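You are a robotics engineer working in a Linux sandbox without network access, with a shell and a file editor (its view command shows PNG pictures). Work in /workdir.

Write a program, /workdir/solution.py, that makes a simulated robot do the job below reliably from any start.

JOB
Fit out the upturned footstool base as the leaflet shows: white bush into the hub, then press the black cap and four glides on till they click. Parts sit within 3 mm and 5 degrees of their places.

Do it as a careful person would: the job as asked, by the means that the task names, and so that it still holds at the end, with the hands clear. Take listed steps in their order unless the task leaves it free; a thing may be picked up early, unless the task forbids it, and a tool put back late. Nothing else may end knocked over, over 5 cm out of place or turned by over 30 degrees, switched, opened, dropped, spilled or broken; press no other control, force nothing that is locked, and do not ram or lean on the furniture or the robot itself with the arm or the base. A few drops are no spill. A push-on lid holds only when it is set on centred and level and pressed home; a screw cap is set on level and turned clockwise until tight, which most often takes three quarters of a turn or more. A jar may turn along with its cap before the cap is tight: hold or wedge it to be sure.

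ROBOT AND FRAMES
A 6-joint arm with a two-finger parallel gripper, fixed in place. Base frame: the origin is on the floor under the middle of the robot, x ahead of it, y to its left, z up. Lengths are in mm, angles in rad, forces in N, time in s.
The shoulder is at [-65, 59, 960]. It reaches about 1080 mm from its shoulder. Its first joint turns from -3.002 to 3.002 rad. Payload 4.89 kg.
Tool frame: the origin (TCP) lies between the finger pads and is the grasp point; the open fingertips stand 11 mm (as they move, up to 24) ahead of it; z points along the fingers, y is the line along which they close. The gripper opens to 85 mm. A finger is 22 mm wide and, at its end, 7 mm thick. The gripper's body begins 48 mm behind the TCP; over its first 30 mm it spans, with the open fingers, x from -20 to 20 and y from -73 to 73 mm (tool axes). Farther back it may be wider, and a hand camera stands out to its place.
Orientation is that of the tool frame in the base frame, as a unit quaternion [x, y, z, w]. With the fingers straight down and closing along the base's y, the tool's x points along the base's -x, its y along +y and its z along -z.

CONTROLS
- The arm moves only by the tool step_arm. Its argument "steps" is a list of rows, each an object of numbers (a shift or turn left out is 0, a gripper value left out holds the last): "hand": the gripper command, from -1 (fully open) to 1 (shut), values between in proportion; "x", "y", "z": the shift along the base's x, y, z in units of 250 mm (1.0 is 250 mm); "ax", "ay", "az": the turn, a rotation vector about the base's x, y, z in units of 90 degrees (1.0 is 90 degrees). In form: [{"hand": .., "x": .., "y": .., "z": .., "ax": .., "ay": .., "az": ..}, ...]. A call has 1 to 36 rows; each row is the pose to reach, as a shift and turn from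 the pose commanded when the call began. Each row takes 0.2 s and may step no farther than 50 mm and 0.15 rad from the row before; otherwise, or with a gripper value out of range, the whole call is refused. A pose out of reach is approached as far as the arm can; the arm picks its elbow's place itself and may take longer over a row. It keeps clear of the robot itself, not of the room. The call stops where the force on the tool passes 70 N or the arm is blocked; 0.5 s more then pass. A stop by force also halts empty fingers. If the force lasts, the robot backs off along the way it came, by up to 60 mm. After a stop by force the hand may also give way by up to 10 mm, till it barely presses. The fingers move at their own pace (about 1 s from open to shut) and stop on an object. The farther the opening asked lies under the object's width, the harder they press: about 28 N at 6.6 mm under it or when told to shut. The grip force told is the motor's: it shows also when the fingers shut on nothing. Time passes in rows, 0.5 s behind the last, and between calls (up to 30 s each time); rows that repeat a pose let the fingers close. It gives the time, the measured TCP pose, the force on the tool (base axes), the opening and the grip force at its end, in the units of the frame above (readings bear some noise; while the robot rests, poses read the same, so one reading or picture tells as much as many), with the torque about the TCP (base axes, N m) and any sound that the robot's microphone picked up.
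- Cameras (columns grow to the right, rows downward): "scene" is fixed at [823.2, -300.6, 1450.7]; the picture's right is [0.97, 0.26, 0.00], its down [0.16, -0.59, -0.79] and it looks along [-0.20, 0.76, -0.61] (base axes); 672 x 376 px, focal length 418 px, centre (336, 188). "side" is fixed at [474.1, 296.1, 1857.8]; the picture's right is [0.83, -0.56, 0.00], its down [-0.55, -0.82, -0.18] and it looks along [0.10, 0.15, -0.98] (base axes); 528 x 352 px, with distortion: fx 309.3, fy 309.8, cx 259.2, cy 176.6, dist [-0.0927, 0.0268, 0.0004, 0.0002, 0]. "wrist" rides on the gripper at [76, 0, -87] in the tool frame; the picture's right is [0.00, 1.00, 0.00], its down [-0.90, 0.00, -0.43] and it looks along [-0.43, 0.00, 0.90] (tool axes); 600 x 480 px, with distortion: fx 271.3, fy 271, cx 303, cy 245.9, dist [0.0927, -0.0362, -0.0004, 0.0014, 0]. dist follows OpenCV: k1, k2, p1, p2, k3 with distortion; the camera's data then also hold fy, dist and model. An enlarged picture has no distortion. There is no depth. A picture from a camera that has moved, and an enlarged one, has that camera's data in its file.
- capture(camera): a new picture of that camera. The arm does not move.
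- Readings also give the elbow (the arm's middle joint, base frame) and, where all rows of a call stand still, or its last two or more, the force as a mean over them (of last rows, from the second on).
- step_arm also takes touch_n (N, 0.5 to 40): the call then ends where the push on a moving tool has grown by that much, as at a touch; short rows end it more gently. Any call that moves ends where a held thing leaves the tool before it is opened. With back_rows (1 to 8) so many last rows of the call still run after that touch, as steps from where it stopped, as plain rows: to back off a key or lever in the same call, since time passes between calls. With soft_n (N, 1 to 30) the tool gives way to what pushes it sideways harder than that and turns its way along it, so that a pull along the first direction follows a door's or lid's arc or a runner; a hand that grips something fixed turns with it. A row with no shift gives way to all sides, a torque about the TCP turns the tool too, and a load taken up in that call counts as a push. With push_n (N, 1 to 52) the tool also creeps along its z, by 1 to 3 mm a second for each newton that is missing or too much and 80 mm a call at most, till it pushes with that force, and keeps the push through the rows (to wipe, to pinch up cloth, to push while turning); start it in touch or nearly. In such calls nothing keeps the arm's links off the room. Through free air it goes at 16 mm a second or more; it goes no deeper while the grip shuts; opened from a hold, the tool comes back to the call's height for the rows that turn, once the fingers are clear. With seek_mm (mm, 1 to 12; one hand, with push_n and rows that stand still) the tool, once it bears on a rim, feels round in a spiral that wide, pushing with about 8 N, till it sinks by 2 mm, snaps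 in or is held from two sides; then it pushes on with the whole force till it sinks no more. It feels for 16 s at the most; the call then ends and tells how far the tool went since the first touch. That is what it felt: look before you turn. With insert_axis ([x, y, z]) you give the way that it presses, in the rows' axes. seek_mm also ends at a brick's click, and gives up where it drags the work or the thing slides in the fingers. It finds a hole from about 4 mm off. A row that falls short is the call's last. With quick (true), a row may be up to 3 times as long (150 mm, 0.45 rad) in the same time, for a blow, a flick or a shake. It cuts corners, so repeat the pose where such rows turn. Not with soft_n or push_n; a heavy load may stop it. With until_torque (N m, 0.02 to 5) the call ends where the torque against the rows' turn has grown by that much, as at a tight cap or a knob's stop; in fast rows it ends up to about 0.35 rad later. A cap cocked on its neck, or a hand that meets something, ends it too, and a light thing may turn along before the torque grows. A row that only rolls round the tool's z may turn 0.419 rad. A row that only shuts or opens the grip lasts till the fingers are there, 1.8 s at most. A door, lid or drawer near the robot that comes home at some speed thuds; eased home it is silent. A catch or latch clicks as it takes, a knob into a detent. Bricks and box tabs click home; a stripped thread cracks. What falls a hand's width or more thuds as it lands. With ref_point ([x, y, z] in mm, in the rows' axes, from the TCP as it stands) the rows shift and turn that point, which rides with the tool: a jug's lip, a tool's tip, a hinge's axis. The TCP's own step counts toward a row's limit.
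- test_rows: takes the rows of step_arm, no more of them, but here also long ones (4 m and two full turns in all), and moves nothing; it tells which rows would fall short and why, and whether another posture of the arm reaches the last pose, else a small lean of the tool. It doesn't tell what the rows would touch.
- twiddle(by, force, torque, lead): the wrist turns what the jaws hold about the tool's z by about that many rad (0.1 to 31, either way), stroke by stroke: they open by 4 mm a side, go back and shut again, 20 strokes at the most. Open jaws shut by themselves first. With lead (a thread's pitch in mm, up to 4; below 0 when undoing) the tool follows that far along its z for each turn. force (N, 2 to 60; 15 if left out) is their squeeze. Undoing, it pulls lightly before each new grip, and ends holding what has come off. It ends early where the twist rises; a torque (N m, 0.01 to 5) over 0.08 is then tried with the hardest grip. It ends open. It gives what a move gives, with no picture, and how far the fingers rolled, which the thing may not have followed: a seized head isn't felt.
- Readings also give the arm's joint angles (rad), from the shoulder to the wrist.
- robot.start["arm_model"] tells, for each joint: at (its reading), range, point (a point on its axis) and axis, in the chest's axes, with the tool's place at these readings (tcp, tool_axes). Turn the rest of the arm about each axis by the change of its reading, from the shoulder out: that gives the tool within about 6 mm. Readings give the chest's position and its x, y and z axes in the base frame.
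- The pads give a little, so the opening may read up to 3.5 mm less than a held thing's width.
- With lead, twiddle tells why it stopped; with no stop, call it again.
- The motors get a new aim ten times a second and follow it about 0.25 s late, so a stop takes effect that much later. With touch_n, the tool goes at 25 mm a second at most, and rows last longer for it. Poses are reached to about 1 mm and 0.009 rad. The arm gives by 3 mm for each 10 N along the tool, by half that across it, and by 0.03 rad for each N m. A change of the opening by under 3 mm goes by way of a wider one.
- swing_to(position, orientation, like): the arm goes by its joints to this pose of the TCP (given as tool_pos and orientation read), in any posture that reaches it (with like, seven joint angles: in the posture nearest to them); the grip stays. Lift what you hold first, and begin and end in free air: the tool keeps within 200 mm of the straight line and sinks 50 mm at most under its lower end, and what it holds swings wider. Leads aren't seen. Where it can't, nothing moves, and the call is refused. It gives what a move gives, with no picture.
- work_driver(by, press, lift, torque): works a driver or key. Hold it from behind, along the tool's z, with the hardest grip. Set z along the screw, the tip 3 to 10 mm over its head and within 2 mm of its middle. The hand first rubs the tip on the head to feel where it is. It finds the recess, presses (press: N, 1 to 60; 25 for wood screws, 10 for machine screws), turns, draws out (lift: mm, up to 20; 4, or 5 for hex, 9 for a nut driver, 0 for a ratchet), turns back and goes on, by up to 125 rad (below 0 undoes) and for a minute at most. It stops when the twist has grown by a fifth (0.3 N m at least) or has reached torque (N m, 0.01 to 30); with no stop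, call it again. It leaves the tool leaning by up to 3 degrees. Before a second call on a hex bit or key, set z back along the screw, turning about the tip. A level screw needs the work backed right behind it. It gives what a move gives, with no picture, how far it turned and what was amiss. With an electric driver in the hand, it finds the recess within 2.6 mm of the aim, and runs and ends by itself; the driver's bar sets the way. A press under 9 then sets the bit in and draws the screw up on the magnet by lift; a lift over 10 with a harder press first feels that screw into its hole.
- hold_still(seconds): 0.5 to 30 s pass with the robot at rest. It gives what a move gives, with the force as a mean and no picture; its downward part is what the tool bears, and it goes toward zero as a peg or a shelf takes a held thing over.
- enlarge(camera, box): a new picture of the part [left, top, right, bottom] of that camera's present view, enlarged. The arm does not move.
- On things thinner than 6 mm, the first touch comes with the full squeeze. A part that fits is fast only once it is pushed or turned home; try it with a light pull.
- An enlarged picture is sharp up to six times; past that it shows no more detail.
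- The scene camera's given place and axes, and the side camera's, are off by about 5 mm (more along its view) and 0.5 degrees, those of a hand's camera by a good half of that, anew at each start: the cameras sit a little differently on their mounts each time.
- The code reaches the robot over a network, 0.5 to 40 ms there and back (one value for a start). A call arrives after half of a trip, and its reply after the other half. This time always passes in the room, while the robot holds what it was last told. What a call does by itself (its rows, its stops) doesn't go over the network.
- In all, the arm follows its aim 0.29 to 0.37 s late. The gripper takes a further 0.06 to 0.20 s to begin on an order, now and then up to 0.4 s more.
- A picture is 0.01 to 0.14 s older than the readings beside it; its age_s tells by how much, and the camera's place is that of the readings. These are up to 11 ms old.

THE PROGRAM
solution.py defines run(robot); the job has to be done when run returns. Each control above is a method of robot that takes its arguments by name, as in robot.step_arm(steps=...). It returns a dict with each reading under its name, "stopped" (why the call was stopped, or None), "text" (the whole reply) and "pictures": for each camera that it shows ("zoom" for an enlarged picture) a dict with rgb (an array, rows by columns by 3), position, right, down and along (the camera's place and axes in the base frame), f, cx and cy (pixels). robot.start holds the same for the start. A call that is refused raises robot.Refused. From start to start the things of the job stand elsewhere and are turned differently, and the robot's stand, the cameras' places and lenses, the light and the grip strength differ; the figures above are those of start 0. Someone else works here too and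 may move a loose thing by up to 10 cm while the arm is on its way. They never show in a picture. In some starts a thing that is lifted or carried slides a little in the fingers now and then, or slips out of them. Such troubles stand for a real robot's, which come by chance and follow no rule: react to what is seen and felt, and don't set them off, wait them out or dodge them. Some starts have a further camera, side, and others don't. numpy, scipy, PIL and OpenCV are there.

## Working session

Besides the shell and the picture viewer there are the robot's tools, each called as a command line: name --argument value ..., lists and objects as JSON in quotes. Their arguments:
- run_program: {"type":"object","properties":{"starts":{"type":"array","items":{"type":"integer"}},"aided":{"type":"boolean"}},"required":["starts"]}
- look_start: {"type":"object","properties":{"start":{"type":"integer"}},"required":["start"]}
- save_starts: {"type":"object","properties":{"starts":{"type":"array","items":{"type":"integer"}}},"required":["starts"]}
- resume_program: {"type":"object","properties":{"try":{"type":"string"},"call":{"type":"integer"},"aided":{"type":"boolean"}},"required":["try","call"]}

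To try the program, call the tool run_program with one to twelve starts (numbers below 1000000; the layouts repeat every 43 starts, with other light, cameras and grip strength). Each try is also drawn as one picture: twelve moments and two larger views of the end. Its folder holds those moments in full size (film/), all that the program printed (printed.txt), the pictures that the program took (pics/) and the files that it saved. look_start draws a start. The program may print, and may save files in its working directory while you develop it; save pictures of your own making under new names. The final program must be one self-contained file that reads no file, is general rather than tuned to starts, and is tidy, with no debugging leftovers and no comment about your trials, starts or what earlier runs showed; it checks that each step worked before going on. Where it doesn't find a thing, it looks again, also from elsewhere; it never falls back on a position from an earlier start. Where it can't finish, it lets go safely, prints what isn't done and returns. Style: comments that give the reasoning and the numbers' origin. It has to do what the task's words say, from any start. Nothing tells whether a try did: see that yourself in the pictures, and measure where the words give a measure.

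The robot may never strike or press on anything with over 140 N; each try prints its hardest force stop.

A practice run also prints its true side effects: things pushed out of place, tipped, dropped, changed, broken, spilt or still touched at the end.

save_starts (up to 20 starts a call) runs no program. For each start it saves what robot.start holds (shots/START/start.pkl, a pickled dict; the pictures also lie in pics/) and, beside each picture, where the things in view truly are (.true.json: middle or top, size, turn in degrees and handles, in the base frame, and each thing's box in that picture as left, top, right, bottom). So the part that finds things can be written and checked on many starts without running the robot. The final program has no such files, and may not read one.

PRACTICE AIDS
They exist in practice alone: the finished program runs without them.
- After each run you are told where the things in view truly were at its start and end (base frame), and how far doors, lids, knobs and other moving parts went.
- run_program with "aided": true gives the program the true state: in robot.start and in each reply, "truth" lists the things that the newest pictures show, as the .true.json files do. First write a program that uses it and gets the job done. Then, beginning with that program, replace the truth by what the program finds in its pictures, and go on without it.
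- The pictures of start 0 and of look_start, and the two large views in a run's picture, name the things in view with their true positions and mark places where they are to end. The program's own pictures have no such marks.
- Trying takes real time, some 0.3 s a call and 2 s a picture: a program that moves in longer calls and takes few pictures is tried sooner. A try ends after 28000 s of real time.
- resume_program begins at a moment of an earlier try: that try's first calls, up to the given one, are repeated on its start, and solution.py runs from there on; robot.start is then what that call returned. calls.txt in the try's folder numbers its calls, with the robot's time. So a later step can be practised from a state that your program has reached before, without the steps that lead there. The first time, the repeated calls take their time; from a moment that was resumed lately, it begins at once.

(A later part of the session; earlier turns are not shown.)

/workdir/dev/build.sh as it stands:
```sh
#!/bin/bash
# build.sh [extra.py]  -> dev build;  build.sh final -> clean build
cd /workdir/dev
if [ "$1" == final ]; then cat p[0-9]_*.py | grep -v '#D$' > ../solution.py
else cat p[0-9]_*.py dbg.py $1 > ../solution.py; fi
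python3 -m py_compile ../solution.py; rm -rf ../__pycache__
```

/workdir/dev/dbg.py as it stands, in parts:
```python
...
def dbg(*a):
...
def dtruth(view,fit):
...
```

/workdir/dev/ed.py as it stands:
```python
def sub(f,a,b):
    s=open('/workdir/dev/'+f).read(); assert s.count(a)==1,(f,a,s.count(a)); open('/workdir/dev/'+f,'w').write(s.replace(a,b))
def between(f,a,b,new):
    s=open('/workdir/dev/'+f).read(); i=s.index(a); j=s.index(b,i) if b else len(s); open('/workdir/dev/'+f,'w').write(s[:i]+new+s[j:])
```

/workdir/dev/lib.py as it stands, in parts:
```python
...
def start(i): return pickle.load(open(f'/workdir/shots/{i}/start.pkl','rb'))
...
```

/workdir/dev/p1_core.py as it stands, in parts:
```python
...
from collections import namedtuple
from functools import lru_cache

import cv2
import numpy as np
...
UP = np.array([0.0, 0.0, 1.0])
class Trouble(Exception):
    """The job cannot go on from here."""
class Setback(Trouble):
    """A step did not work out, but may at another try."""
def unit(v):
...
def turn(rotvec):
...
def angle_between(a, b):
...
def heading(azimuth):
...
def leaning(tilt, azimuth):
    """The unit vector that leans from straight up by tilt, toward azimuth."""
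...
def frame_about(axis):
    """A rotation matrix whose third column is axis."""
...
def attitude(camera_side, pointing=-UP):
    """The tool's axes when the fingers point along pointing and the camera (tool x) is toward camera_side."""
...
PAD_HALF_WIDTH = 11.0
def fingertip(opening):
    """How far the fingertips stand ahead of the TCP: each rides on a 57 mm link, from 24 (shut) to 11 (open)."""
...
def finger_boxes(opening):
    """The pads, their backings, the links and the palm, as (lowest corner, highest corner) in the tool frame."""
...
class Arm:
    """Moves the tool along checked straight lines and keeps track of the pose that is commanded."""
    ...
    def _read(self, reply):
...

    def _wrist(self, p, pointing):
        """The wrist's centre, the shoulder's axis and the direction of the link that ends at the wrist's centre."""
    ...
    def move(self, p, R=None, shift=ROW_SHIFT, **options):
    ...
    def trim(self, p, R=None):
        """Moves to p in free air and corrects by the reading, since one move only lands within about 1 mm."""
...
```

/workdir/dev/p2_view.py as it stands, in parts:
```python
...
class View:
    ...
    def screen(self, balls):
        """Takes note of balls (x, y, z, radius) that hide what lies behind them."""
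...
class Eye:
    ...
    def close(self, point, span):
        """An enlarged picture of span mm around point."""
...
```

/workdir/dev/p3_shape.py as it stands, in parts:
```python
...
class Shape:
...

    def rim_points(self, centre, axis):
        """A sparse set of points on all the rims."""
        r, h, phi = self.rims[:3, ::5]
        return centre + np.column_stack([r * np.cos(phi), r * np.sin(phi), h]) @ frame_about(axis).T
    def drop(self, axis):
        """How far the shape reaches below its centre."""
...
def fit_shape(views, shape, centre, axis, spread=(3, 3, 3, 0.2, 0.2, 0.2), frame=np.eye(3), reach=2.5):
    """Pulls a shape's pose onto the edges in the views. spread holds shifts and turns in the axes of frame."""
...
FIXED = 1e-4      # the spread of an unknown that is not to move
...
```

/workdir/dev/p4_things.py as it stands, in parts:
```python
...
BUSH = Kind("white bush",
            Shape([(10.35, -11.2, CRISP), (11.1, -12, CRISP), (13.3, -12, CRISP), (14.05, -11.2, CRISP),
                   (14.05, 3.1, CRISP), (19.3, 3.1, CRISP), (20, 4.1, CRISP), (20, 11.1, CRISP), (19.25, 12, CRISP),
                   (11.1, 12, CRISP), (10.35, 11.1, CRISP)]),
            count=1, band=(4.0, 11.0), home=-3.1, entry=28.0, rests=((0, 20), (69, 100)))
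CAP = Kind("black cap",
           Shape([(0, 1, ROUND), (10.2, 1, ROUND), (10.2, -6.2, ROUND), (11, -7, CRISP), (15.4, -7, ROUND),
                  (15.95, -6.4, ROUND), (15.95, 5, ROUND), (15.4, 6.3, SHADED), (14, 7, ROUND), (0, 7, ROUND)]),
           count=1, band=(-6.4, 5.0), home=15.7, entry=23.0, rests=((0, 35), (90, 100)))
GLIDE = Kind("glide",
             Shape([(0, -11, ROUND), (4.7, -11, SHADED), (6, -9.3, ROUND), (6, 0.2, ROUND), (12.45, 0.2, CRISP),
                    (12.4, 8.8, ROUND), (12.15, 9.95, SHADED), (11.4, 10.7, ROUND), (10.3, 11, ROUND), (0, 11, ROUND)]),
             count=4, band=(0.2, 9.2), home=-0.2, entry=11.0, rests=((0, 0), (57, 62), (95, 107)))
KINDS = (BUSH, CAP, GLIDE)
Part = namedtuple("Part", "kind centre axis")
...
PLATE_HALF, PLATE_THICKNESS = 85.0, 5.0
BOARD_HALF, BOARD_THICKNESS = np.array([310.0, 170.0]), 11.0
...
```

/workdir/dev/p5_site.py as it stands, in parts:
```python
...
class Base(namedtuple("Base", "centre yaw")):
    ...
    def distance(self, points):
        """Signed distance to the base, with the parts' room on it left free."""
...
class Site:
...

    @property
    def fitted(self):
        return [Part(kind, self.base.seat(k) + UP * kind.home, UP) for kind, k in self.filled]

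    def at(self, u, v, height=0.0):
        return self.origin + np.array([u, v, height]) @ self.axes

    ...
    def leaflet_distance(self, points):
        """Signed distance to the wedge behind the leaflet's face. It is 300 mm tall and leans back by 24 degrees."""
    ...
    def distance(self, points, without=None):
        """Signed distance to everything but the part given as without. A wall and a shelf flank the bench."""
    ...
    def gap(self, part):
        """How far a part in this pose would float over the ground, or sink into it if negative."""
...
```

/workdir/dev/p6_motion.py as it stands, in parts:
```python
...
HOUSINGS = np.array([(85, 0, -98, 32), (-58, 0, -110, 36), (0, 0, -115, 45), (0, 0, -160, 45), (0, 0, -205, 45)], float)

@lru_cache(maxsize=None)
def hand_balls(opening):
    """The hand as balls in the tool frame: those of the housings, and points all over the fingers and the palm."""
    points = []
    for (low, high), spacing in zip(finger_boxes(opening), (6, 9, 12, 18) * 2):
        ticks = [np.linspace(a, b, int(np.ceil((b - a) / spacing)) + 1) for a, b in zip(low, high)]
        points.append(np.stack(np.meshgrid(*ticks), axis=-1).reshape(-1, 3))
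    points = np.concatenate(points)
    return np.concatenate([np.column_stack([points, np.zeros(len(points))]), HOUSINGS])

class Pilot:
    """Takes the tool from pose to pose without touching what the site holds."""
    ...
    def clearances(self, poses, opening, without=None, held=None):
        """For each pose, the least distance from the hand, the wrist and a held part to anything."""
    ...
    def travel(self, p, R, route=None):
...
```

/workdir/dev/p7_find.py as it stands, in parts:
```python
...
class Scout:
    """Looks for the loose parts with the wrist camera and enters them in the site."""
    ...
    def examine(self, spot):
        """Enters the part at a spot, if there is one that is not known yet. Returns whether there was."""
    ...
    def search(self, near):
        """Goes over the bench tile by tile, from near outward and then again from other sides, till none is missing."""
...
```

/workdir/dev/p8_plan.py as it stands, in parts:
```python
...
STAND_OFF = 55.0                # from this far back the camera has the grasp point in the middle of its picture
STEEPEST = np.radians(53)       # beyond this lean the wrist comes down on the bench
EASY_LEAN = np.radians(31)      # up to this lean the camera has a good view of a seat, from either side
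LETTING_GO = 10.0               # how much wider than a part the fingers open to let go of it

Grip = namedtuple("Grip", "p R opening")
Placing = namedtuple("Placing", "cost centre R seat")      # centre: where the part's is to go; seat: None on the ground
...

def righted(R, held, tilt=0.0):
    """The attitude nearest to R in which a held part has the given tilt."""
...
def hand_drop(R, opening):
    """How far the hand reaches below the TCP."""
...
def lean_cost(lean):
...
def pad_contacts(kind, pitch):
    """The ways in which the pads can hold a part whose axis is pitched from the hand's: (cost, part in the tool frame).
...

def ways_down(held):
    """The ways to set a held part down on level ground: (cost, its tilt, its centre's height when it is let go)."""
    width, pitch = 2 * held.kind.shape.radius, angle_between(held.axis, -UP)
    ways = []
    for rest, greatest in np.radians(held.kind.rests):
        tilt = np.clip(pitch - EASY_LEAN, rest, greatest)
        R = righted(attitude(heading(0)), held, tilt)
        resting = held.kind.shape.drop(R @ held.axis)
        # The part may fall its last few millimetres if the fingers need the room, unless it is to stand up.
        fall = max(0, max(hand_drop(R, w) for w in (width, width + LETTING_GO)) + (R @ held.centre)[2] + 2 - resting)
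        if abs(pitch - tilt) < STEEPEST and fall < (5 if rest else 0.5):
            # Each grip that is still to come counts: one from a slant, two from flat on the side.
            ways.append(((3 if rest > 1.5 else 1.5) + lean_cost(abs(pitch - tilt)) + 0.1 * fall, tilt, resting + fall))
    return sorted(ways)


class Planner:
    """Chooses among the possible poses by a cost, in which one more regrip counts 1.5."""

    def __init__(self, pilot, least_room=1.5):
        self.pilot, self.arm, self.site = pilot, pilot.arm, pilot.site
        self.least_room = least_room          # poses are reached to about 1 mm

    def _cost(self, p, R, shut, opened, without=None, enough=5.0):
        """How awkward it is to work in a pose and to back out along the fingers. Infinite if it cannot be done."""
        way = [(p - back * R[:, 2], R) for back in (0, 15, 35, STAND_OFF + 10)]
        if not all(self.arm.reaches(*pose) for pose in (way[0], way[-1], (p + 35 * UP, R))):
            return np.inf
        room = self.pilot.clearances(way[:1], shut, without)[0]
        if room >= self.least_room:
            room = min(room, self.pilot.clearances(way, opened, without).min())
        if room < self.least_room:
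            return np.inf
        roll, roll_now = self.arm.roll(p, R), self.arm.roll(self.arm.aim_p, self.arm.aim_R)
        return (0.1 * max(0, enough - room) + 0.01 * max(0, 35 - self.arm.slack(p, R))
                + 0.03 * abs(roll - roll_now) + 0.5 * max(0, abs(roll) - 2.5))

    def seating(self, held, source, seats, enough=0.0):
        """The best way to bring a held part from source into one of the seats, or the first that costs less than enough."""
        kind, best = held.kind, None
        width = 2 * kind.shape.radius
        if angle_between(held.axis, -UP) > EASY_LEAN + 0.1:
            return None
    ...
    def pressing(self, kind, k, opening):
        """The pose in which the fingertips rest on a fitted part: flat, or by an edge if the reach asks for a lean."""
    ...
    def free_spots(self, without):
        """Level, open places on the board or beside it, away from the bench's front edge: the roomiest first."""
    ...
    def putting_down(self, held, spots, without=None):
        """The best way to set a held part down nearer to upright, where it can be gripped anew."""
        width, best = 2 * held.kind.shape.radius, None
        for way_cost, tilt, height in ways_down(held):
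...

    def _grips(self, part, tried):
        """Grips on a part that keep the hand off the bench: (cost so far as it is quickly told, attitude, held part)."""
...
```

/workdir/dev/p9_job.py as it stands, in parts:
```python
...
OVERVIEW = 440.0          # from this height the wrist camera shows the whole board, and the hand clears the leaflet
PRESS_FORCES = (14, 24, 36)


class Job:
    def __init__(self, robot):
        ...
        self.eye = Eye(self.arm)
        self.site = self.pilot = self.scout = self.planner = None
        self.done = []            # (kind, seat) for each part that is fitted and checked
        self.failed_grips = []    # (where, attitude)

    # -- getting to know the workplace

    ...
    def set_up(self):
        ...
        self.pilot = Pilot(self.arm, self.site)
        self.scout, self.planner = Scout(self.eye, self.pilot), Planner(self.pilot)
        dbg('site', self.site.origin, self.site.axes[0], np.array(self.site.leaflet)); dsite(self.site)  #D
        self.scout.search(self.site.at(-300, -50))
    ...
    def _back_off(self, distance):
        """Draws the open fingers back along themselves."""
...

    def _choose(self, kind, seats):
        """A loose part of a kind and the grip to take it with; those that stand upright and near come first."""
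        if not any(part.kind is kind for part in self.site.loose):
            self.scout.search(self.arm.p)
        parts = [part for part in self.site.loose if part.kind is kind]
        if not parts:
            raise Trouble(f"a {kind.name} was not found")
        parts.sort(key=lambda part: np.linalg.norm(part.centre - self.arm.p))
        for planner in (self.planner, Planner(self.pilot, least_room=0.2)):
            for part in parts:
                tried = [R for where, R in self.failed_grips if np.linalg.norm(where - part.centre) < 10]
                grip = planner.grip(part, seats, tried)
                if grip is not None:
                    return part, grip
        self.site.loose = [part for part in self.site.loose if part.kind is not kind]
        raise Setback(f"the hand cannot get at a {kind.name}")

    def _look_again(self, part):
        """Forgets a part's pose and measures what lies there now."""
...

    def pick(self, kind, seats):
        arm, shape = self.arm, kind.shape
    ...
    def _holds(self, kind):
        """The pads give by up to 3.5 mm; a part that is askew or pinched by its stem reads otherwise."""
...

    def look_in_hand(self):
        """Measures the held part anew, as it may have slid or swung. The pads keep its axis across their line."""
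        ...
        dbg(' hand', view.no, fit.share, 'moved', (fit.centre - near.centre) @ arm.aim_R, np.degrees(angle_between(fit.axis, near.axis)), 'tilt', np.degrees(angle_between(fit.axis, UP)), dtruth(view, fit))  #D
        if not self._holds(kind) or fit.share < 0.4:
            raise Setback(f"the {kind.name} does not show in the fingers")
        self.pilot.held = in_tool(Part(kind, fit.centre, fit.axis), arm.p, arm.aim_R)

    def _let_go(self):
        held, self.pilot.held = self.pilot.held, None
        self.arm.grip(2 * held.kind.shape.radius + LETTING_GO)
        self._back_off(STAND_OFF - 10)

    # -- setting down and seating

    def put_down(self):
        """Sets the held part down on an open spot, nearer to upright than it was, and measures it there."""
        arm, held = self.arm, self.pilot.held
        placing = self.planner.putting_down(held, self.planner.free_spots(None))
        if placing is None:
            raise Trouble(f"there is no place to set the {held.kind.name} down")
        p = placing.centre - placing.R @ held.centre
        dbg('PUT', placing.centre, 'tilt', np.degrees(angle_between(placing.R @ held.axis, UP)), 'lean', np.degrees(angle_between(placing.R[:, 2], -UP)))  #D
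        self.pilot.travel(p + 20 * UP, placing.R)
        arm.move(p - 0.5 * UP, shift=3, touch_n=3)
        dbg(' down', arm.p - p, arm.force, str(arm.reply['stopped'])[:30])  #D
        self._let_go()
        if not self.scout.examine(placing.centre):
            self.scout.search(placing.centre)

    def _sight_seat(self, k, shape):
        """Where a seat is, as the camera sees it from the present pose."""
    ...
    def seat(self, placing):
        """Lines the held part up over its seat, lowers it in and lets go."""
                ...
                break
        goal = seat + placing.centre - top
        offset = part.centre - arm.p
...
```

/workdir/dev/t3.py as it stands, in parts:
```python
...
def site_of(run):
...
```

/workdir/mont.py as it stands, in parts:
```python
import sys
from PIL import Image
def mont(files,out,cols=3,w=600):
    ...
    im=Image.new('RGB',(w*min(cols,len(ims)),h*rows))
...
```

```bash
cd /workdir; python3 - <<'E'
import json,glob,os,numpy as np
L=[l.split() for l in open('/workdir/runs/018_start46/calls.txt')]
F=sorted(glob.glob('runs/018_start46/pics/*zoom*.json'))
print(len(F),F[:3])
cap=[l for l in L if l[3] in('enlarge',)]
print(len(cap))
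c=np.array([629,304,751.]);A=np.array([[.707,-.707,0],[.707,.707,0],[0,0,1]])
for l,f in zip(cap,F):
    if 560<float(l[1])<905:
        j=json.load(open(f)); print(l[0],l[1],os.path.basename(f)[:3],np.round(A@(np.array(j['position'])-c)).astype(int).tolist(),int(j['f']),end=' | ')
E
```

```text
379 ['runs/018_start46/pics/009_zoom.json', 'runs/018_start46/pics/010_zoom.json', 'runs/018_start46/pics/011_zoom.json']
379
297 573.4 118 [-208, -64, 212] 1227 | 305 583.6 118 [-114, -247, 212] 1217 | 310 589.5 118 [359, 50, 367] 564 | 311 589.6 119 [-63, -211, 211] 1216 | 316 593.5 119 [-71, 76, 210] 1228 | 330 619.3 119 [-255, 168, 213] 1315 | 339 630.4 120 [138, -133, 213] 1239 | 342 633.7 120 [337, -98, 211] 1158 | 343 633.9 120 [24, -167, 215] 1154 | 350 639.7 121 [-157, -75, 213] 1252 | 361 656.2 121 [-184, 243, 364] 533 | 371 668.1 121 [-3, 242, 367] 582 | 374 672.2 121 [88, -168, 213] 1152 | 375 672.3 122 [-14, 256, 240] 1139 | 382 677.8 122 [-148, 122, 213] 1253 | 395 696.9 122 [-2, 50, 364] 540 | 402 706.2 123 [-30, 146, 240] 1134 | 407 716.0 123 [-184, 181, 211] 1276 | 415 726.2 123 [-187, 51, 364] 533 | 418 730.2 124 [-6, 53, 364] 534 | 419 730.3 124 [-363, 50, 366] 544 | 426 735.8 124 [-187, -137, 367] 541 | 438 754.0 124 [-8, -138, 365] 538 | 441 758.2 125 [176, 53, 367] 534 | 444 763.4 125 [-364, -139, 365] 553 | 447 768.5 125 [174, -136, 364] 534 | 450 772.5 125 [-12, -166, 212] 1151 | 453 780.5 126 [354, 57, 366] 563 | 456 810.8 126 [355, -138, 366] 534 | 459 815.1 126 [84, -167, 214] 1154 | 462 820.3 127 [62, -131, 212] 1121 | 465 824.8 127 [153, -314, 214] 1207 | 468 829.0 127 [189, -302, 211] 1240 | 471 833.6 127 [5, -210, 211] 1277 | 474 839.8 128 [86, -206, 212] 1228 | 477 846.0 128 [228, -63, 212] 1165 | 480 850.7 128 [222, -76, 213] 1217 | 483 855.0 128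 [-40, -168, 213] 1151 | 486 860.6 129 [-14, -168, 214] 1143 | 489 865.8 129 [-39, -168, 215] 1144 | 492 870.2 129 [-111, -166, 213] 1148 | 495 874.8 130 [-295, -74, 211] 1253 | 498 879.9 130 [-219, 99, 210] 1253 | 501 884.9 130 [132, -129, 213] 1252 | 504 891.9 131 [336, -98, 212] 1167 | 507 896.6 131 [182, -162, 212] 1143 | 510 902.7 131 [37, -313, 212] 1229 | 
```

```bash
cd /workdir; rm -rf runs/018_start4*/pics; cat dev/t9.py; cat dev/t3.py | head -40; cat dev/lib.py; nproc; ls runs/017_start17
```

```text
from t3 import *
class FakeRobot:
    def __init__(s,i): s.start=start(i)
def sample(S,rng,kind):
    while True:
        r=np.sqrt(rng.uniform(30**2,190**2)); a=rng.uniform(0,2*np.pi); tilt=np.radians(rng.choice([180,*[x for x,_ in kind.rests],kind.rests[1][0]]))
        ax=leaning(tilt,rng.uniform(0,7)); c=S.base.centre+r*heading(a)+UP*kind.shape.drop(ax)
        for dz in (0,PLATE_THICKNESS):
            p=Part(kind,c+UP*dz,ax); g=S.gap(p)
            if abs(g)<0.3: return p,r,np.degrees((a-S.base.yaw)%(np.pi/2))
if __name__=='__main__':
    run='015_start17'; i=17; S=site_of(run); arm=Arm(FakeRobot(i)); pilot=Pilot(arm,S); rng=np.random.default_rng(int(sys.argv[1]))
    for n in range(30):
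        kind=KINDS[n%3]; part,r,a=sample(S,rng,kind); S.loose=[part]; S.filled=[(k,4) for k in KINDS[:n%3]]; t0=time.time()
        g=Planner(pilot,0.8).grip(part,[4] if kind is not GLIDE else [0,1,2,3])
        print(kind.name[-5:],round(r),round(min(a,90-a)),round(np.degrees(angle_between(part.axis,UP))),'ok' if g else 'NONE',round(time.time()-t0),flush=True)
from lib import *
import re,time
from tl import things
os.chdir('/workdir')
def site_of(run):
    S=Site.__new__(Site); S.__dict__.update(pickle.load(open(f'runs/{run}/site.pkl','rb'))); S.base=Base(*S.base); S.__dict__.pop('fitted',0); S.filled=[]; S.brightness=getattr(S,'brightness',0) or {6:175,37:140,42:166,0:170}[int(run.split('start')[1])]; S.loose=[]; return S
def truth(run):
    s=int(run.split('start')[1])%43 or 43
    return [t for t in things(s) if 'footstool' not in t['name']]
def insps(run):
    L=open(f'runs/{run}/dbg.txt').read().split('\n')
    for i,l in enumerate(L):
        m=re.match(r' insp (\[.*?\]) (\d+)',l)
        if m: yield np.array(eval(m[1])),int(m[2]),L[i+1].startswith('   both')
def tiles(run):
    for l in open(f'runs/{run}/dbg.txt'):
        if l.startswith('spots'):
            a=l.split(None,2); yield int(a[1]),eval('['+(a[2].replace(') (','),(') if len(a)>2 else '')+']')
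if __name__=='__main__':
  ims=[]
  for run in ('011_start6','011_start37','011_start42'):
    T=truth(run); C=np.array([t['centre'] for t in T]); tr=[];fa=[]
    for no,sp in tiles(run):
        for g,r in sp:
            d=np.linalg.norm(C[:,:2]-g,axis=1); (tr if d.min()<13 else fa).append(r)
    print(run,len(T),sorted(tr),len(fa),sorted(fa)[-12:])
    for near,no,both in insps(run):
        d=np.linalg.norm(C[:,:2]-near[:2],axis=1); t=T[d.argmin()]
        if d.min()<13 and both:
            V=[loadv(run,no),loadv(run,no+1)]; k=[k for k in KINDS if k.name.split()[-1] in t['name']][0]
            f=max([fit_shape(V,k.shape,np.array(t['centre']),leaning(np.radians(t['tilt']),az)) for az in np.arange(12 if t['tilt']%180 else 1)*np.pi/6],key=lambda f:f.merit)
            o=[]
            for v in V:
                F=frame_about(unit(f.centre-v.position)); g=fit_shape([v],k.shape,f.centre,f.axis,(3,3,FIXED,FIXED,FIXED,FIXED),F,reach=1); o.append(f'{np.linalg.norm(g.centre-f.centre):.2f}/{g.share:.2f}')
                ims.append(draw(v,k.shape,f.centre,f.axis,w=225,size=56))
            print('   ',k.name,f.centre-t['centre'],round(np.degrees(angle_between(f.axis,UP))),t['tilt'],round(f.share,2),*o)
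  mont(ims[:40],'pics/a.png',8,225)
import sys,glob,pickle,os
os.environ.setdefault('OMP_NUM_THREADS','1'); os.environ.setdefault('OPENBLAS_NUM_THREADS','1')
sys.path.insert(0,'/workdir')
from mont import mont
for f in sorted(glob.glob('/workdir/dev/p[0-9]_*.py')): exec(compile(open(f).read(),f,'exec'))
np.set_printoptions(suppress=True,precision=2,linewidth=170)
def loadv(run,i):
    d=pickle.load(open(f'/workdir/runs/{run}/v{i:03d}.pkl','rb')); p=dict(d['pic']); p['rgb']=cv2.imdecode(p['rgb'],1)
    v=View(p,d['tcp'],d['opening'],d['mount']); v.truth=d['truth']; return v
def start(i): return pickle.load(open(f'/workdir/shots/{i}/start.pkl','rb'))
def draw(v,shape,c,a,size=None,col=(0,255,255),w=300):
    P,N=shape.outline(c,a,v.position); P=P[v.shows(P)]; size=size or shape.radius*3.4
    m=v.project(c); h=v.pixels_per_mm(c)*size/2; k=w/(2*h)
    M=np.array([[k,0,w/2-k*m[0]],[0,k,w/2-k*m[1]]]); im=cv2.warpAffine(v.rgb,M,(w,w),flags=cv2.INTER_CUBIC)
    for u in (v.project(P)-m)*k+w/2: cv2.circle(im,(int(u[0]*16),int(u[1]*16)),12,col,-1,cv2.LINE_AA,4)
    return im
def dbg(*a): print(*[np.round(x,2) if isinstance(x,(np.ndarray,float)) else x for x in a])
2
calls.txt
dbg.txt
film
film.png
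moves.txt
pics
printed.txt
site.pkl
solution.py
```

```bash
cd /workdir/dev; cp -r /workdir/dev /tmp/dev_ctx4; python3 - <<'E'
from ed import *
sub('p3_shape.py','''    def rim_points(self, centre, axis):
        """A sparse set of points on all the rims."""
        r, h, phi = self.rims[:3, ::5]''','''    def rim_points(self, centre, axis, every=5):
        """A sparse set of points on all the rims."""
        r, h, phi = self.rims[:3, ::every]''')
sub('p8_plan.py','''def righted(R, held''','''def span(held):
    """How wide a held part is along the line on which the fingers close."""
    along_line = held.axis[[0, 2, 1]]
    return held.kind.shape.drop(along_line) + held.kind.shape.drop(-along_line)


def righted(R, held''')
between('p8_plan.py','def ways_down','class Planner','''def ways_down(held):
    """The ways to set a held part down on level ground: (cost, its tilt, its centre's height when it is let go)."""
    shape, width, pitch = held.kind.shape, span(held), angle_between(held.axis, -UP)

    def room_below(tilt):
        """The part's height when it touches the ground, and how far over that the fingers make it stay."""
        R = righted(attitude(heading(0)), held, tilt)
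        resting = shape.drop(R @ held.axis)
        return resting, max(0, max(hand_drop(R, w) for w in (width, width + LETTING_GO)) + (R @ held.centre)[2] + 2 - resting)

    ways = [(LAST_RESORT, pitch, sum(room_below(pitch)))]          # hand upright, however the part then lies
    for rest, greatest in np.radians(held.kind.rests) if abs(held.axis[1]) < 0.1 else ():
        tilt = np.clip(pitch - EASY_LEAN, rest, greatest)
        resting, fall = room_below(tilt)
        # The part may fall its last few millimetres, unless it has to balance on its stem.
        if abs(pitch - tilt) < STEEPEST and fall < (5 if greatest else 0.5):
            # Each grip that is still to come counts: one from a slant, two from flat on the side.
            ways.append(((3 if rest > 1.5 else 1.5) + lean_cost(abs(pitch - tilt)) + 0.1 * fall, tilt, resting + fall))
    return sorted(ways)


def square_grips(part):
    """Grips that close squarely across a part's axis: (cost, attitude, held part)."""
    level = frame_about(part.axis) if abs(part.axis[2]) > 0.999 else attitude(UP, part.axis)
    for pitch in np.radians(np.arange(-172.5, 180.1, 7.5)):          # about the line along which the fingers close
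        attitudes = [level @ turn(UP * spin) @ turn([0, np.pi + pitch, 0]) for spin in np.arange(48) * np.pi / 24]
        attitudes = [R for R in attitudes if -R[2, 2] > np.cos(STEEPEST)]
        for cost, held in pad_contacts(part.kind, pitch) if attitudes else ():
            cost += 0.8 * abs(pitch) if abs(pitch) < EASY_LEAN else ways_down(held)[0][0]
            yield from ((cost, R, held) for R in attitudes)


def skew_grips(part):
    """Grips that close on a part any way round, good only for fetching it out of a corner: (cost, attitude, held part)."""
    rims = part.kind.shape.rim_points(np.zeros(3), part.axis, every=1)
    leans = [leaning(tilt, azimuth) for tilt in np.linspace(0.15, 0.9, 6) for azimuth in np.arange(12) * np.pi / 6]
    for R in (attitude(heading(yaw), -lean) for lean in [UP] + leans for yaw in np.arange(24) * np.pi / 12):
        local = rims @ R
        low, high = local[:, 1].min(), local[:, 1].max()
        touches = np.array([local[local[:, 1] < low + 1].mean(axis=0), local[local[:, 1] > high - 1].mean(axis=0)])
        # Both touches have to lie on the pads, and the more nearly opposite they are, the less the part will turn.
        skew = angle_between(touches[1] - touches[0], [0, 1, 0])
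        middle = np.array([touches[:, 0].mean(), (low + high) / 2, touches[:, 2].max()])
        for x in (0, -4, 4, -7, 7):
            for depth in (8, 5, 2.5) if abs(x) + np.ptp(touches[:, 0]) / 2 < PAD_HALF_WIDTH - 1.5 else ():
                held = Part(part.kind, [x, 0, fingertip(high - low) - depth] - middle, part.axis @ R)
                yield LAST_RESORT + 1.5 * skew + 0.04 * abs(x) + 0.08 * (8 - depth), R, held


''')
sub('p8_plan.py','''LETTING_GO = 10.0               # how much wider than a part the fingers open to let go of it
''','''LETTING_GO = 10.0               # how much wider than a part the fingers open to let go of it
LAST_RESORT = 6.0               # the cost of a step that moves a part without bringing it nearer to upright
''')
sub('p8_plan.py','''        kind, best = held.kind, None
        width = 2 * kind.shape.radius
        if angle_between(held.axis, -UP) > EASY_LEAN + 0.1:''','''        kind, width, best = held.kind, span(held), None
        if angle_between(held.axis, -UP) > EASY_LEAN + 0.1 or abs(held.axis[1]) > 0.1:''')
sub('p8_plan.py','width, best = 2 * held.kind.shape.radius, None','width, best = span(held), None')
between('p8_plan.py','    def _grips(self',None,'''    def _ranked(self, part, grips, tried):
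        """The grips that leave room for the fingertips and the housings, the cheapest first. It spares most full checks."""
        ranked = sorted(((cost + lean_cost(np.arccos(min(1, -R[2, 2]))) + 1.5 * abs(R[2, 1])
                          + sum(np.linalg.norm(R - other) < 0.7 for other in tried), R, held) for cost, R, held in grips),
                        key=lambda grip: grip[0])
        for first in range(0, len(ranked), 200):
            batch = ranked[first:first + 200]
            balls = np.array([hand_corners(round(span(held))) - [*held.centre, 0] for _, _, held in batch])
            points = part.centre + np.einsum("gij,gbj->gbi", [R for _, R, _ in batch], balls[..., :3])
            room = np.min(self.site.distance(points, part) - balls[..., 3], axis=1)
            yield from (grip for grip, free in zip(batch, room) if free >= self.least_room)

    def _comes_out(self, part, R):
        """Whether a part can follow the fingers back without catching on anything."""
        rims = part.kind.shape.rim_points(part.centre, part.axis)
        gaps = self.site.distance(rims - np.array([0, 8, 16, 32, 48])[:, None, None] * R[:, 2], part).min(axis=1)
        return gaps[1:].min() > min(gaps[0], 0) - 1

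    def grip(self, part, grips, seats, tried=()):
        """The best of some grips on a loose part from which it can be seated or set down. None if there is none."""
        best, best_cost, spots = None, np.inf, None
        onward = {}           # for each pose in the hand, what the step after the grip adds to the cost
        for cost, R, held in self._ranked(part, grips, tried):
            if cost > best_cost - 0.1:
                break
            p, width = part.centre - R @ held.centre, span(held)
            for extra, opening in ((0, width + 16), (0.3, width + 8)):
                total = cost + extra + self._cost(p, R, width, opening, part, enough=3.5)
                if np.isfinite(total):
                    break
            if total >= best_cost or not self._comes_out(part, R):
                continue
            if id(held) not in onward:
                direct = angle_between(held.axis, -UP) < EASY_LEAN and cost < LAST_RESORT
                if direct and self.seating(held, part.centre, seats, enough=np.inf):
                    onward[id(held)] = 0.0
                else:
                    spots = spots or self.free_spots(part)
                    placing = self.putting_down(held, spots, part)
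                    counted = spots[0][0] + ways_down(held)[0][0] if placing and not direct else 0
                    onward[id(held)] = placing.cost - counted if placing else np.inf
            if total + onward[id(held)] < best_cost:
                best, best_cost = Grip(p, R, opening, held), total + onward[id(held)]
        return best
''')
sub('p8_plan.py','Grip = namedtuple("Grip", "p R opening")','Grip = namedtuple("Grip", "p R opening held")')
sub('p6_motion.py','''class Pilot:''','''@lru_cache(maxsize=None)
def hand_corners(opening):
    """A few of those balls, the ones that stand out most."""
    corners = [(x, y, z, 0) for box in finger_boxes(opening) for x in box[:, 0] for y in box[:, 1] for z in box[:, 2]]
    return np.concatenate([corners, HOUSINGS])


class Pilot:''')
E
cat > t9.py <<'E'
from t3 import *
class FakeRobot:
    def __init__(s,i): s.start=start(i)
def sample(S,rng,kind,mode):
    while True:
        tilt=np.radians(rng.choice([180,*[x for x,_ in kind.rests],kind.rests[1][0]])); ax=leaning(tilt,rng.uniform(0,7))
        if mode=='ring':
            r=np.sqrt(rng.uniform(30**2,170**2)); a=rng.uniform(0,2*np.pi); c=S.base.centre+r*heading(a)+UP*kind.shape.drop(ax)
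            for dz in (0,PLATE_THICKNESS):
                p=Part(kind,c+UP*dz,ax); g=S.gap(p)
                if abs(g)<0.3: a=np.degrees((a-S.base.yaw)%(np.pi/2)); return p,r,min(a,90-a)
        else:
            u=rng.uniform(-220,220); v=rng.uniform(180,260); p=Part(kind,S.at(u,v,kind.shape.drop(ax)-BOARD_THICKNESS),ax)
            d=S.leaflet_distance(kind.shape.rim_points(p.centre,ax)).min()
            if abs(S.gap(p))<0.3 and -5<d<(0 if mode=='foot' else 99): return p,u,v
if __name__=='__main__':
    run=sys.argv[3]; i=int(run.split('start')[1])%43; S=site_of(run); arm=Arm(FakeRobot(i)); pilot=Pilot(arm,S); rng=np.random.default_rng(int(sys.argv[1])); mode=sys.argv[2]
    for n in range(int(sys.argv[4])):
        kind=KINDS[min(n%4,2)]; part,r,a=sample(S,rng,kind,mode); S.loose=[part]; S.filled=[(k,4) for k in KINDS[:min(n%4,2)]]; t0=time.time()
        seats=[4] if kind is not GLIDE else [0,1,2,3]; res='NONE'
        for name,gen,room in (('sq',square_grips,1.5),('skew',skew_grips,1.5),('sq-',square_grips,.2),('skew-',skew_grips,.2)):
            if Planner(pilot,room).grip(part,gen(part),seats): res=name; break
        print(kind.name[-5:].strip(),round(r),round(a),round(np.degrees(angle_between(part.axis,UP))),res,round(time.time()-t0),end=' | ',flush=True)
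E
(timeout 500 python3 t9.py 1 ring 015_start17 32 > /tmp/o1 2>&1 &  timeout 500 python3 t9.py 1 foot 015_start17 24 > /tmp/o2 2>&1; wait); cat /tmp/o1; echo; cat /tmp/o2
```

```text
bush 113 28 69 sq 3 | k cap 101 14 0 NONE 19 | glide 68 35 180 sq 4 | glide 91 0 0 NONE 24 | bush 168 14 180 sq 3 | k cap 127 9 0 sq 3 | glide 124 41 95 NONE 52 | glide 150 40 180 sq 4 | bush 125 15 69 skew 7 | k cap 137 37 90 skew 19 | glide 156 3 0 sq 1 | glide 151 21 57 sq 6 | bush 79 29 69 NONE 26 | k cap 160 10 180 sq 4 | glide 94 13 0 skew 14 | glide 161 28 57 sq 2 | bush 160 33 0 sq 1 | k cap 150 14 90 sq 2 | glide 155 31 57 skew 8 | glide 62 42 180 sq 4 | bush 139 25 69 sq 5 | k cap 136 21 0 sq 8 | glide 90 26 0 skew 18 | glide 143 44 57 skew- 39 | bush 113 31 0 skew- 80 | k cap 156 9 90 sq 3 | glide 116 42 57 sq 1 | glide 94 23 180 sq- 13 | bush 131 10 180 sq- 9 | k cap 149 35 90 skew- 42 | glide 83 43 57 sq 3 | glide 151 16 180 sq 3 | 
bush 174 214 69 sq 3 | k cap 68 214 90 NONE 13 | glide 150 211 180 sq 4 | glide -152 221 180 sq 2 | bush -151 211 180 sq 4 | k cap 111 207 0 sq 3 | glide 205 217 57 sq 1 | glide 10 218 57 skew 5 | bush -166 257 69 sq 1 | k cap -162 237 90 skew- 8 | glide -51 220 57 NONE 11 | glide 99 219 0 NONE 15 | bush -169 222 180 sq 3 | k cap 159 215 90 sq 2 | glide 162 217 0 sq 1 | glide 186 213 180 sq- 10 | bush 69 209 69 skew 6 | k cap 154 208 180 sq 5 | glide -87 217 95 skew- 18 | glide -72 219 57 NONE 18 | bush 71 213 69 sq- 11 | k cap -57 212 0 NONE 16 | glide -62 219 180 NONE 20 | glide -157 224 57 sq 3 | 
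```

```bash
cd /workdir/dev; python3 - <<'E'
from ed import *
sub('p1_core.py','''    def _wrist(self, p, pointing):''','''    @property
    def holding(self):
        """Whether something keeps the fingers from closing as far as they were told to."""
        return self.width > self.opening + 3

    def _wrist(self, p, pointing):''')
sub('p9_job.py','''PRESS_FORCES = (14, 24, 36)
''','''PRESS_FORCES = (14, 24, 36)          # the parts click at about 10 N; the harder pushes are for one that binds
HOME_TOLERANCE = 2.5      # in height, as felt by the fingertips: the calibration's error and the pads' give
TRIES = 25                # for each part; turning one upright takes up to three of them
''')
sub('p9_job.py','''        self.site = self.pilot = self.scout = self.planner = None
        self.done = []            # (kind, seat) for each part that is fitted and checked
        self.failed_grips = []    # (where, attitude)
''','''        self.site = self.pilot = self.scout = None
        self.planners = ()        # one that keeps a safe distance, and one for tight corners
        self.failed_grips = []    # (where, attitude)
''')
sub('p9_job.py','''        self.scout, self.planner = Scout(self.eye, self.pilot), Planner(self.pilot)
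''','''        self.scout = Scout(self.eye, self.pilot)
        self.planners = Planner(self.pilot, least_room=1.5), Planner(self.pilot, least_room=0.2)
''')
sub('p8_plan.py','least_room=1.5):','least_room):')
between('p9_job.py','    def _choose(','    def _look_again','''    def _choose(self, kind, seats):
        """A loose part of a kind and the grip to take it with; near parts and square, roomy grips come first."""
        if not any(part.kind is kind for part in self.site.loose):
            self.scout.search(self.arm.p)
        parts = sorted((part for part in self.site.loose if part.kind is kind), key=lambda part: np.linalg.norm(part.centre - self.arm.p))
        if not parts:
            raise Trouble(f"a {kind.name} was not found")
        for planner, grips, part in product(self.planners, (square_grips, skew_grips), parts):
            grip = planner.grip(part, grips(part), seats, self._tried_on(part))
            if grip is not None:
                return part, grip
        raise Trouble(f"the hand cannot get at a {kind.name}")

    def _tried_on(self, part):
        return [R for where, R in self.failed_grips if np.linalg.norm(where - part.centre) < 5]

''')
sub('p1_core.py','from functools import lru_cache\n','from functools import lru_cache\nfrom itertools import product\n')
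between('p9_job.py','    def pick(','    def look_in_hand','''    def _still_there(self, part):
        view = self.eye.close(part.centre, 4.5 * part.kind.shape.radius)
        view.screen(self.site.base.balls())
        fit = fit_shape([view], part.kind.shape, part.centre, part.axis, (3, 3, FIXED, FIXED, FIXED, FIXED),
                        frame_about(unit(part.centre - view.position)))
        dbg(' pre', view.no, fit.share, fit.centre - part.centre, dtruth(view, fit))  #D
        return fit.share > 0.4 and np.linalg.norm(fit.centre - part.centre) < 2.5

    def _take(self, grip):
        """Goes in along the fingers by touch, grips and lifts. Returns whether the part came up in the fingers."""
        arm, (p, R, _, held) = self.arm, grip
        if not (arm.move(p - 10 * R[:, 2], shift=8, touch_n=8) and arm.trim(p - 10 * R[:, 2])):
            return False
        reached = arm.move(p, shift=3, touch_n=6) or np.linalg.norm(arm.p - p) < 2
        dbg(' at', reached, (arm.p - p) @ R, arm.force, str(arm.reply['stopped'])[:30])  #D
        if not reached:
            return False
        held = held._replace(centre=held.centre + (p - arm.p) @ R * [1, 0, 1])          # the fingers will centre it
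        arm.grip(0)
        dbg(' grip', arm.width, arm.force, arm.reply['grasp_force'])  #D
        if not arm.holding:
            return False
        lifted = [(p + height * UP, R) for height in (8, 16, 24, 32)]
        straight_up = self.pilot.clearances(lifted, arm.width, held=held).min() > 2
        if not arm.move(p + 32 * (UP if straight_up else -R[:, 2]), shift=4, touch_n=10) or not arm.holding:
            dbg(' lift', (arm.p - p), arm.width, arm.force, str(arm.reply['stopped'])[:60])  #D
            return False
        self.pilot.held = held
        return True

    def pick(self, kind, seats):
        arm = self.arm
        part, grip = self._choose(kind, seats)
        dbg('PICK', kind.name, part.centre, 'tilt', np.degrees(angle_between(part.axis, UP)), 'lean', np.degrees(angle_between(grip.R[:, 2], -UP)), 'cam', grip.R[2, 0], 'held', grip.held.centre, grip.held.axis, grip.opening)  #D
        arm.opening = grip.opening
        self.pilot.travel(grip.p - STAND_OFF * grip.R[:, 2], grip.R)
        # In a corner the part may be hidden from here. Once it has been found in the same place again, touch will do.
        there = self._still_there(part) or self._tried_on(part)
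        self.site.loose = [other for other in self.site.loose if other is not part]
        if not (there and self._take(grip)):
            self.failed_grips.append((part.centre, grip.R))
            arm.grip(grip.opening)
            arm.move(grip.p - STAND_OFF * grip.R[:, 2], shift=15)
            self._look_for(part.centre)
            raise Setback(f"the {kind.name} was not gripped" if there else f"the {kind.name} is not where it was")

''')
between('p9_job.py','    def _look_again','    def _still_there','''    def _look_for(self, spot):
        """Measures what lies at a spot now, and searches outward from there if nothing does."""
        if not self.scout.examine(spot):
            self.scout.search(spot)

''')
sub('p9_job.py','''        if not self._holds(kind) or fit.share < 0.4:
            raise Setback(f"the {kind.name} does not show in the fingers")''','''        # The pads give by up to 3.5 mm; a part that is askew or pinched by its stem reads otherwise.
        if fit.share < 0.4 or not -3.5 < arm.width - 2 * kind.shape.radius < 1.5:
            raise Setback(f"the {kind.name} does not sit squarely in the fingers")''')
between('p9_job.py','    def _let_go','    def _sight_seat','''    def _let_go(self):
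        self.pilot.held = None
        self.arm.grip(self.arm.width + LETTING_GO + 1)          # 1 mm for the pads' give
        self._back_off(STAND_OFF - 10)

    # -- setting down and seating

    def put_down(self):
        """Sets the held part down on an open spot, nearer to upright if that can be done. Returns where."""
        held, spots = self.pilot.held, self.planners[0].free_spots(None)
        placings = [placing for placing in (planner.putting_down(held, spots) for planner in self.planners) if placing]
        if not placings:
            raise Trouble(f"there is no place to set the {held.kind.name} down")
        placing = placings[0] if placings[0].cost < placings[-1].cost + 1.5 else placings[-1]
        p = placing.centre - placing.R @ held.centre
        dbg('PUT', placing.centre, 'tilt', np.degrees(angle_between(placing.R @ held.axis, UP)), 'lean', np.degrees(angle_between(placing.R[:, 2], -UP)))  #D
        self.pilot.travel(p + 25 * UP, placing.R)
        self.arm.move(p - 0.5 * UP, shift=3, touch_n=3)
        dbg(' down', self.arm.p - p, self.arm.force, str(self.arm.reply['stopped'])[:30])  #D
        self._let_go()
        return placing.centre

''')
between('p9_job.py','        goal = seat + placing.centre - top',None,'''        goal, offset = seat + placing.centre - top, part.centre - arm.p
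        # 4 mm in, the part stays put by itself.
        deep_enough = max(seat[2] + kind.entry - 4.0, goal[2] + 1.5) - offset[2]
        self.clicks = arm.clicks
        arm.move(goal - offset, shift=2, touch_n=5)
        dbg(' in', 'short', arm.p[2] - deep_enough, 'off', arm.p + offset - goal, arm.force, str(arm.reply['stopped'])[:30], arm.clicks)  #D
        if arm.holding and arm.p[2] > deep_enough:
            arm.rest(rows=3, push_n=9, seek_mm=3, insert_axis=[0, 0, -1])
            dbg(' seek', 'short', arm.p[2] - deep_enough, 'off', arm.p + offset - goal, arm.force, arm.reply['stopped'], arm.clicks)  #D
        if not arm.holding or arm.p[2] > deep_enough:
            arm.move(above - offset, shift=5)
            raise Setback(f"the {kind.name} did not go in")
        self._let_go()
        return seat

    def press(self, kind, k, seat):
        """Feels for a part in a seat with the fingertips and presses it home."""
        arm, site = self.arm, self.site
        opening = 26 if kind is BUSH else 0           # on the bush's flange, 3 mm clear of the post on either side
        site.filled.append((kind, k))
        try:
            R, tip = self.planners[0].pressing(kind, k, opening)
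            home = seat + UP * (kind.home + kind.shape.high) - R @ tip
            clear = home + UP * (kind.entry - kind.home + 15)
            arm.opening = opening
            self.pilot.travel(clear, R)
        finally:
            site.filled.pop()
        arm.rest()
        touched = not arm.move(home - UP * (HOME_TOLERANCE + 1), shift=3, touch_n=4)
        dbg(' touch', arm.p - home, arm.force, str(arm.reply['stopped'])[:30], arm.clicks - self.clicks)  #D
        # A part that stands higher than this lies on its seat and not in it, and would only be shot away.
        inside = touched and -HOME_TOLERANCE < arm.p[2] - home[2] < kind.entry - kind.home - 2
        for force in PRESS_FORCES if inside else ():
            arm.move(home - UP * force / 1.75, shift=2, touch_n=force)          # the arm gives by 0.3 mm for each newton
            dbg(' press', force, arm.p - home, arm.force, str(arm.reply['stopped'])[:30], arm.clicks - self.clicks)  #D
            height = arm.p[2] - home[2]
            if arm.clicks > self.clicks or (kind is BUSH and height < HOME_TOLERANCE):          # the bush has no click
                break
        arm.move(clear, shift=10)
        if not inside:
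            self.scout.examine(seat + UP * kind.entry)
            raise Setback(f"no {kind.name} is in the seat")
        if arm.clicks == self.clicks and abs(height) > HOME_TOLERANCE:
            site.loose.append(Part(kind, seat + UP * (kind.home + height), UP))          # to be taken out again
            raise Setback(f"the {kind.name} did not go home")
        site.filled.append((kind, k))

    def _work_on(self, kind, seats, misses):
        """Takes a part one step on: into a seat, or else to a place where it can be gripped better."""
        arm, pilot = self.arm, self.pilot
        if pilot.held is None:
            self.pick(kind, seats)
        placing = None
        if misses < 2 and abs(pilot.held.axis[1]) < 0.1:
            self.look_in_hand()
            placing = next(filter(None, (planner.seating(pilot.held, arm.p, seats) for planner in self.planners)), None)
        if placing is None:
            self._look_for(self.put_down())
        else:
            self.press(kind, placing.seat, self.seat(placing))

    def _after_loss(self, kind, seats):
        """A part that leaves the fingers over a seat may well have dropped into it."""
        self.pilot.held, self.clicks = None, self.arm.clicks
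        for k in seats:
            if np.linalg.norm((self.site.base.seat(k) - self.arm.p)[:2]) < 40:
                self.press(kind, k, self.site.base.seat(k))

    def fit(self, kind, seats):
        """Brings one part of a kind into one of the seats that are still free."""
        seats = [k for k in seats if (kind, k) not in self.site.filled]
        misses = 0          # with the present grip; after two, the part is set down and gripped anew
        for _ in range(TRIES):
            try:
                if self.pilot.held is not None and not self.arm.holding:
                    print(f"The {kind.name} has left the fingers.")
                    self._after_loss(kind, seats)
                else:
                    self._work_on(kind, seats, misses)
            except Setback as setback:
                print("Trying again:", setback)
                dbg('SETBACK', setback)  #D
            if any((kind, k) in self.site.filled for k in seats):
                return
            misses = misses + 1 if self.pilot.held is not None else 0
        raise Trouble(f"a {kind.name} could not be fitted")

    def leave(self):
        """Sets down what the hand still holds and takes the hand up, clear of the work."""
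        if self.pilot is not None and self.pilot.held is not None and self.arm.holding:
            try:
                self.put_down()
            except Trouble:
                # Then straight down till the part is borne, or the fingertips are at the bench.
                self.arm.move([*self.arm.aim_p[:2], self.site.bench + fingertip(0)], shift=5, touch_n=3)
                self._let_go()
        self.arm.move(self.arm.aim_p + 100 * UP, touch_n=20)


def run(robot):
    job = Job(robot)
    steps = [(BUSH, [4]), (CAP, [4])] + [(GLIDE, range(4))] * GLIDE.count          # in the leaflet's order
    try:
        job.set_up()
        while steps:
            job.fit(*steps[0])
            steps.pop(0)
        print("The bush, the cap and the four glides are fitted.")
    except (Trouble, robot.Refused) as trouble:
        print(f"Stopped: {trouble}. Not fitted: {', '.join(kind.name for kind, _ in steps)}.")
    job.leave()
''')
sub('p9_job.py','''        self.failed_grips = []    # (where, attitude)
''','''        self.failed_grips = []    # (where, attitude)
        self.clicks = 0           # how many had been heard before the present part met its seat
''')
E
cat > x_drop.py <<'E'


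import random as _r
_DROPS=int(__import__('os').environ.get('N',4))
_st=dict(n=0,left=None,job=None)
_step0=Arm._step
def _dropper(self,poses,**o):
    job=_st['job']
    if job and job.pilot and job.pilot.held is not None and self.holding and _st['n']<_DROPS and not o:
        if _st['left'] is None: _st['left']=_r.uniform(0,_RANGE)
        p=self.aim_p
        for i,(q,R) in enumerate(poses):
            _st['left']-=np.linalg.norm(q-p); p=q
            if _st['left']<0:
                _st['left']=None; _st['n']+=1; kind=job.pilot.held.kind; keep=self.opening; w=self.width
                rows=[]; k=max(i-2,0); poses=poses[:i+2]
                for j,(q,R) in enumerate(poses):
                    sh=(q-self.aim_p)/250; sp=Rotation.from_matrix(R@self.aim_R.T).as_rotvec()/(np.pi/2)
                    rows.append(dict(zip(("hand","x","y","z","ax","ay","az"),map(float,[1-2*(keep if j<k else w+14)/85,*sh,*sp]))))
                self._read(self.robot.step_arm(steps=rows)); self.aim_p,self.aim_R=poses[-1]
                self.robot.hold_still(seconds=3); _step0(self,[poses[-1]]*2)
                self.reply['stopped']='dropped for the test'
                T=[t for t in self.robot.capture(camera='scene').get('truth',[]) if kind.name.split()[-1] in t['name']]
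                known=[x.centre for x in job.site.loose+job.site.fitted]
                T=[t for t in T if all(np.linalg.norm(c-t['centre'])>8 for c in known)]
                S=job.site; L=lambda x:np.round((np.array(x)-S.base.centre)@S.axes.T).astype(int).tolist()
                dbg('DROP',kind.name,'from',L(self.p),'to',[(L(t['centre']),t['tilt']) for t in T])
                return False
    return _step0(self,poses,**o)
_RANGE=700
Arm._step=_dropper
_ji=Job.__init__
def _nji(self,robot): _ji(self,robot); _st['job']=self
Job.__init__=_nji
_print=print
def print(*a):
    dbg('PRINT',*a)
    if not str(a[0]).startswith(('Trying','The glide has','The white','The black')): _print(*a)
E
./build.sh x_drop.py; sed -n '/def look_in_hand/,/def _let_go/p' p9_job.py | head -5
```

```text
    def look_in_hand(self):
        """Measures the held part anew, as it may have slid or swung. The pads keep its axis across their line."""
        arm, kind = self.arm, self.pilot.held.kind
        near = in_world(self.pilot.held, arm.p, arm.aim_R)
        view = self.eye.close(near.centre, 4.5 * kind.shape.radius)
```

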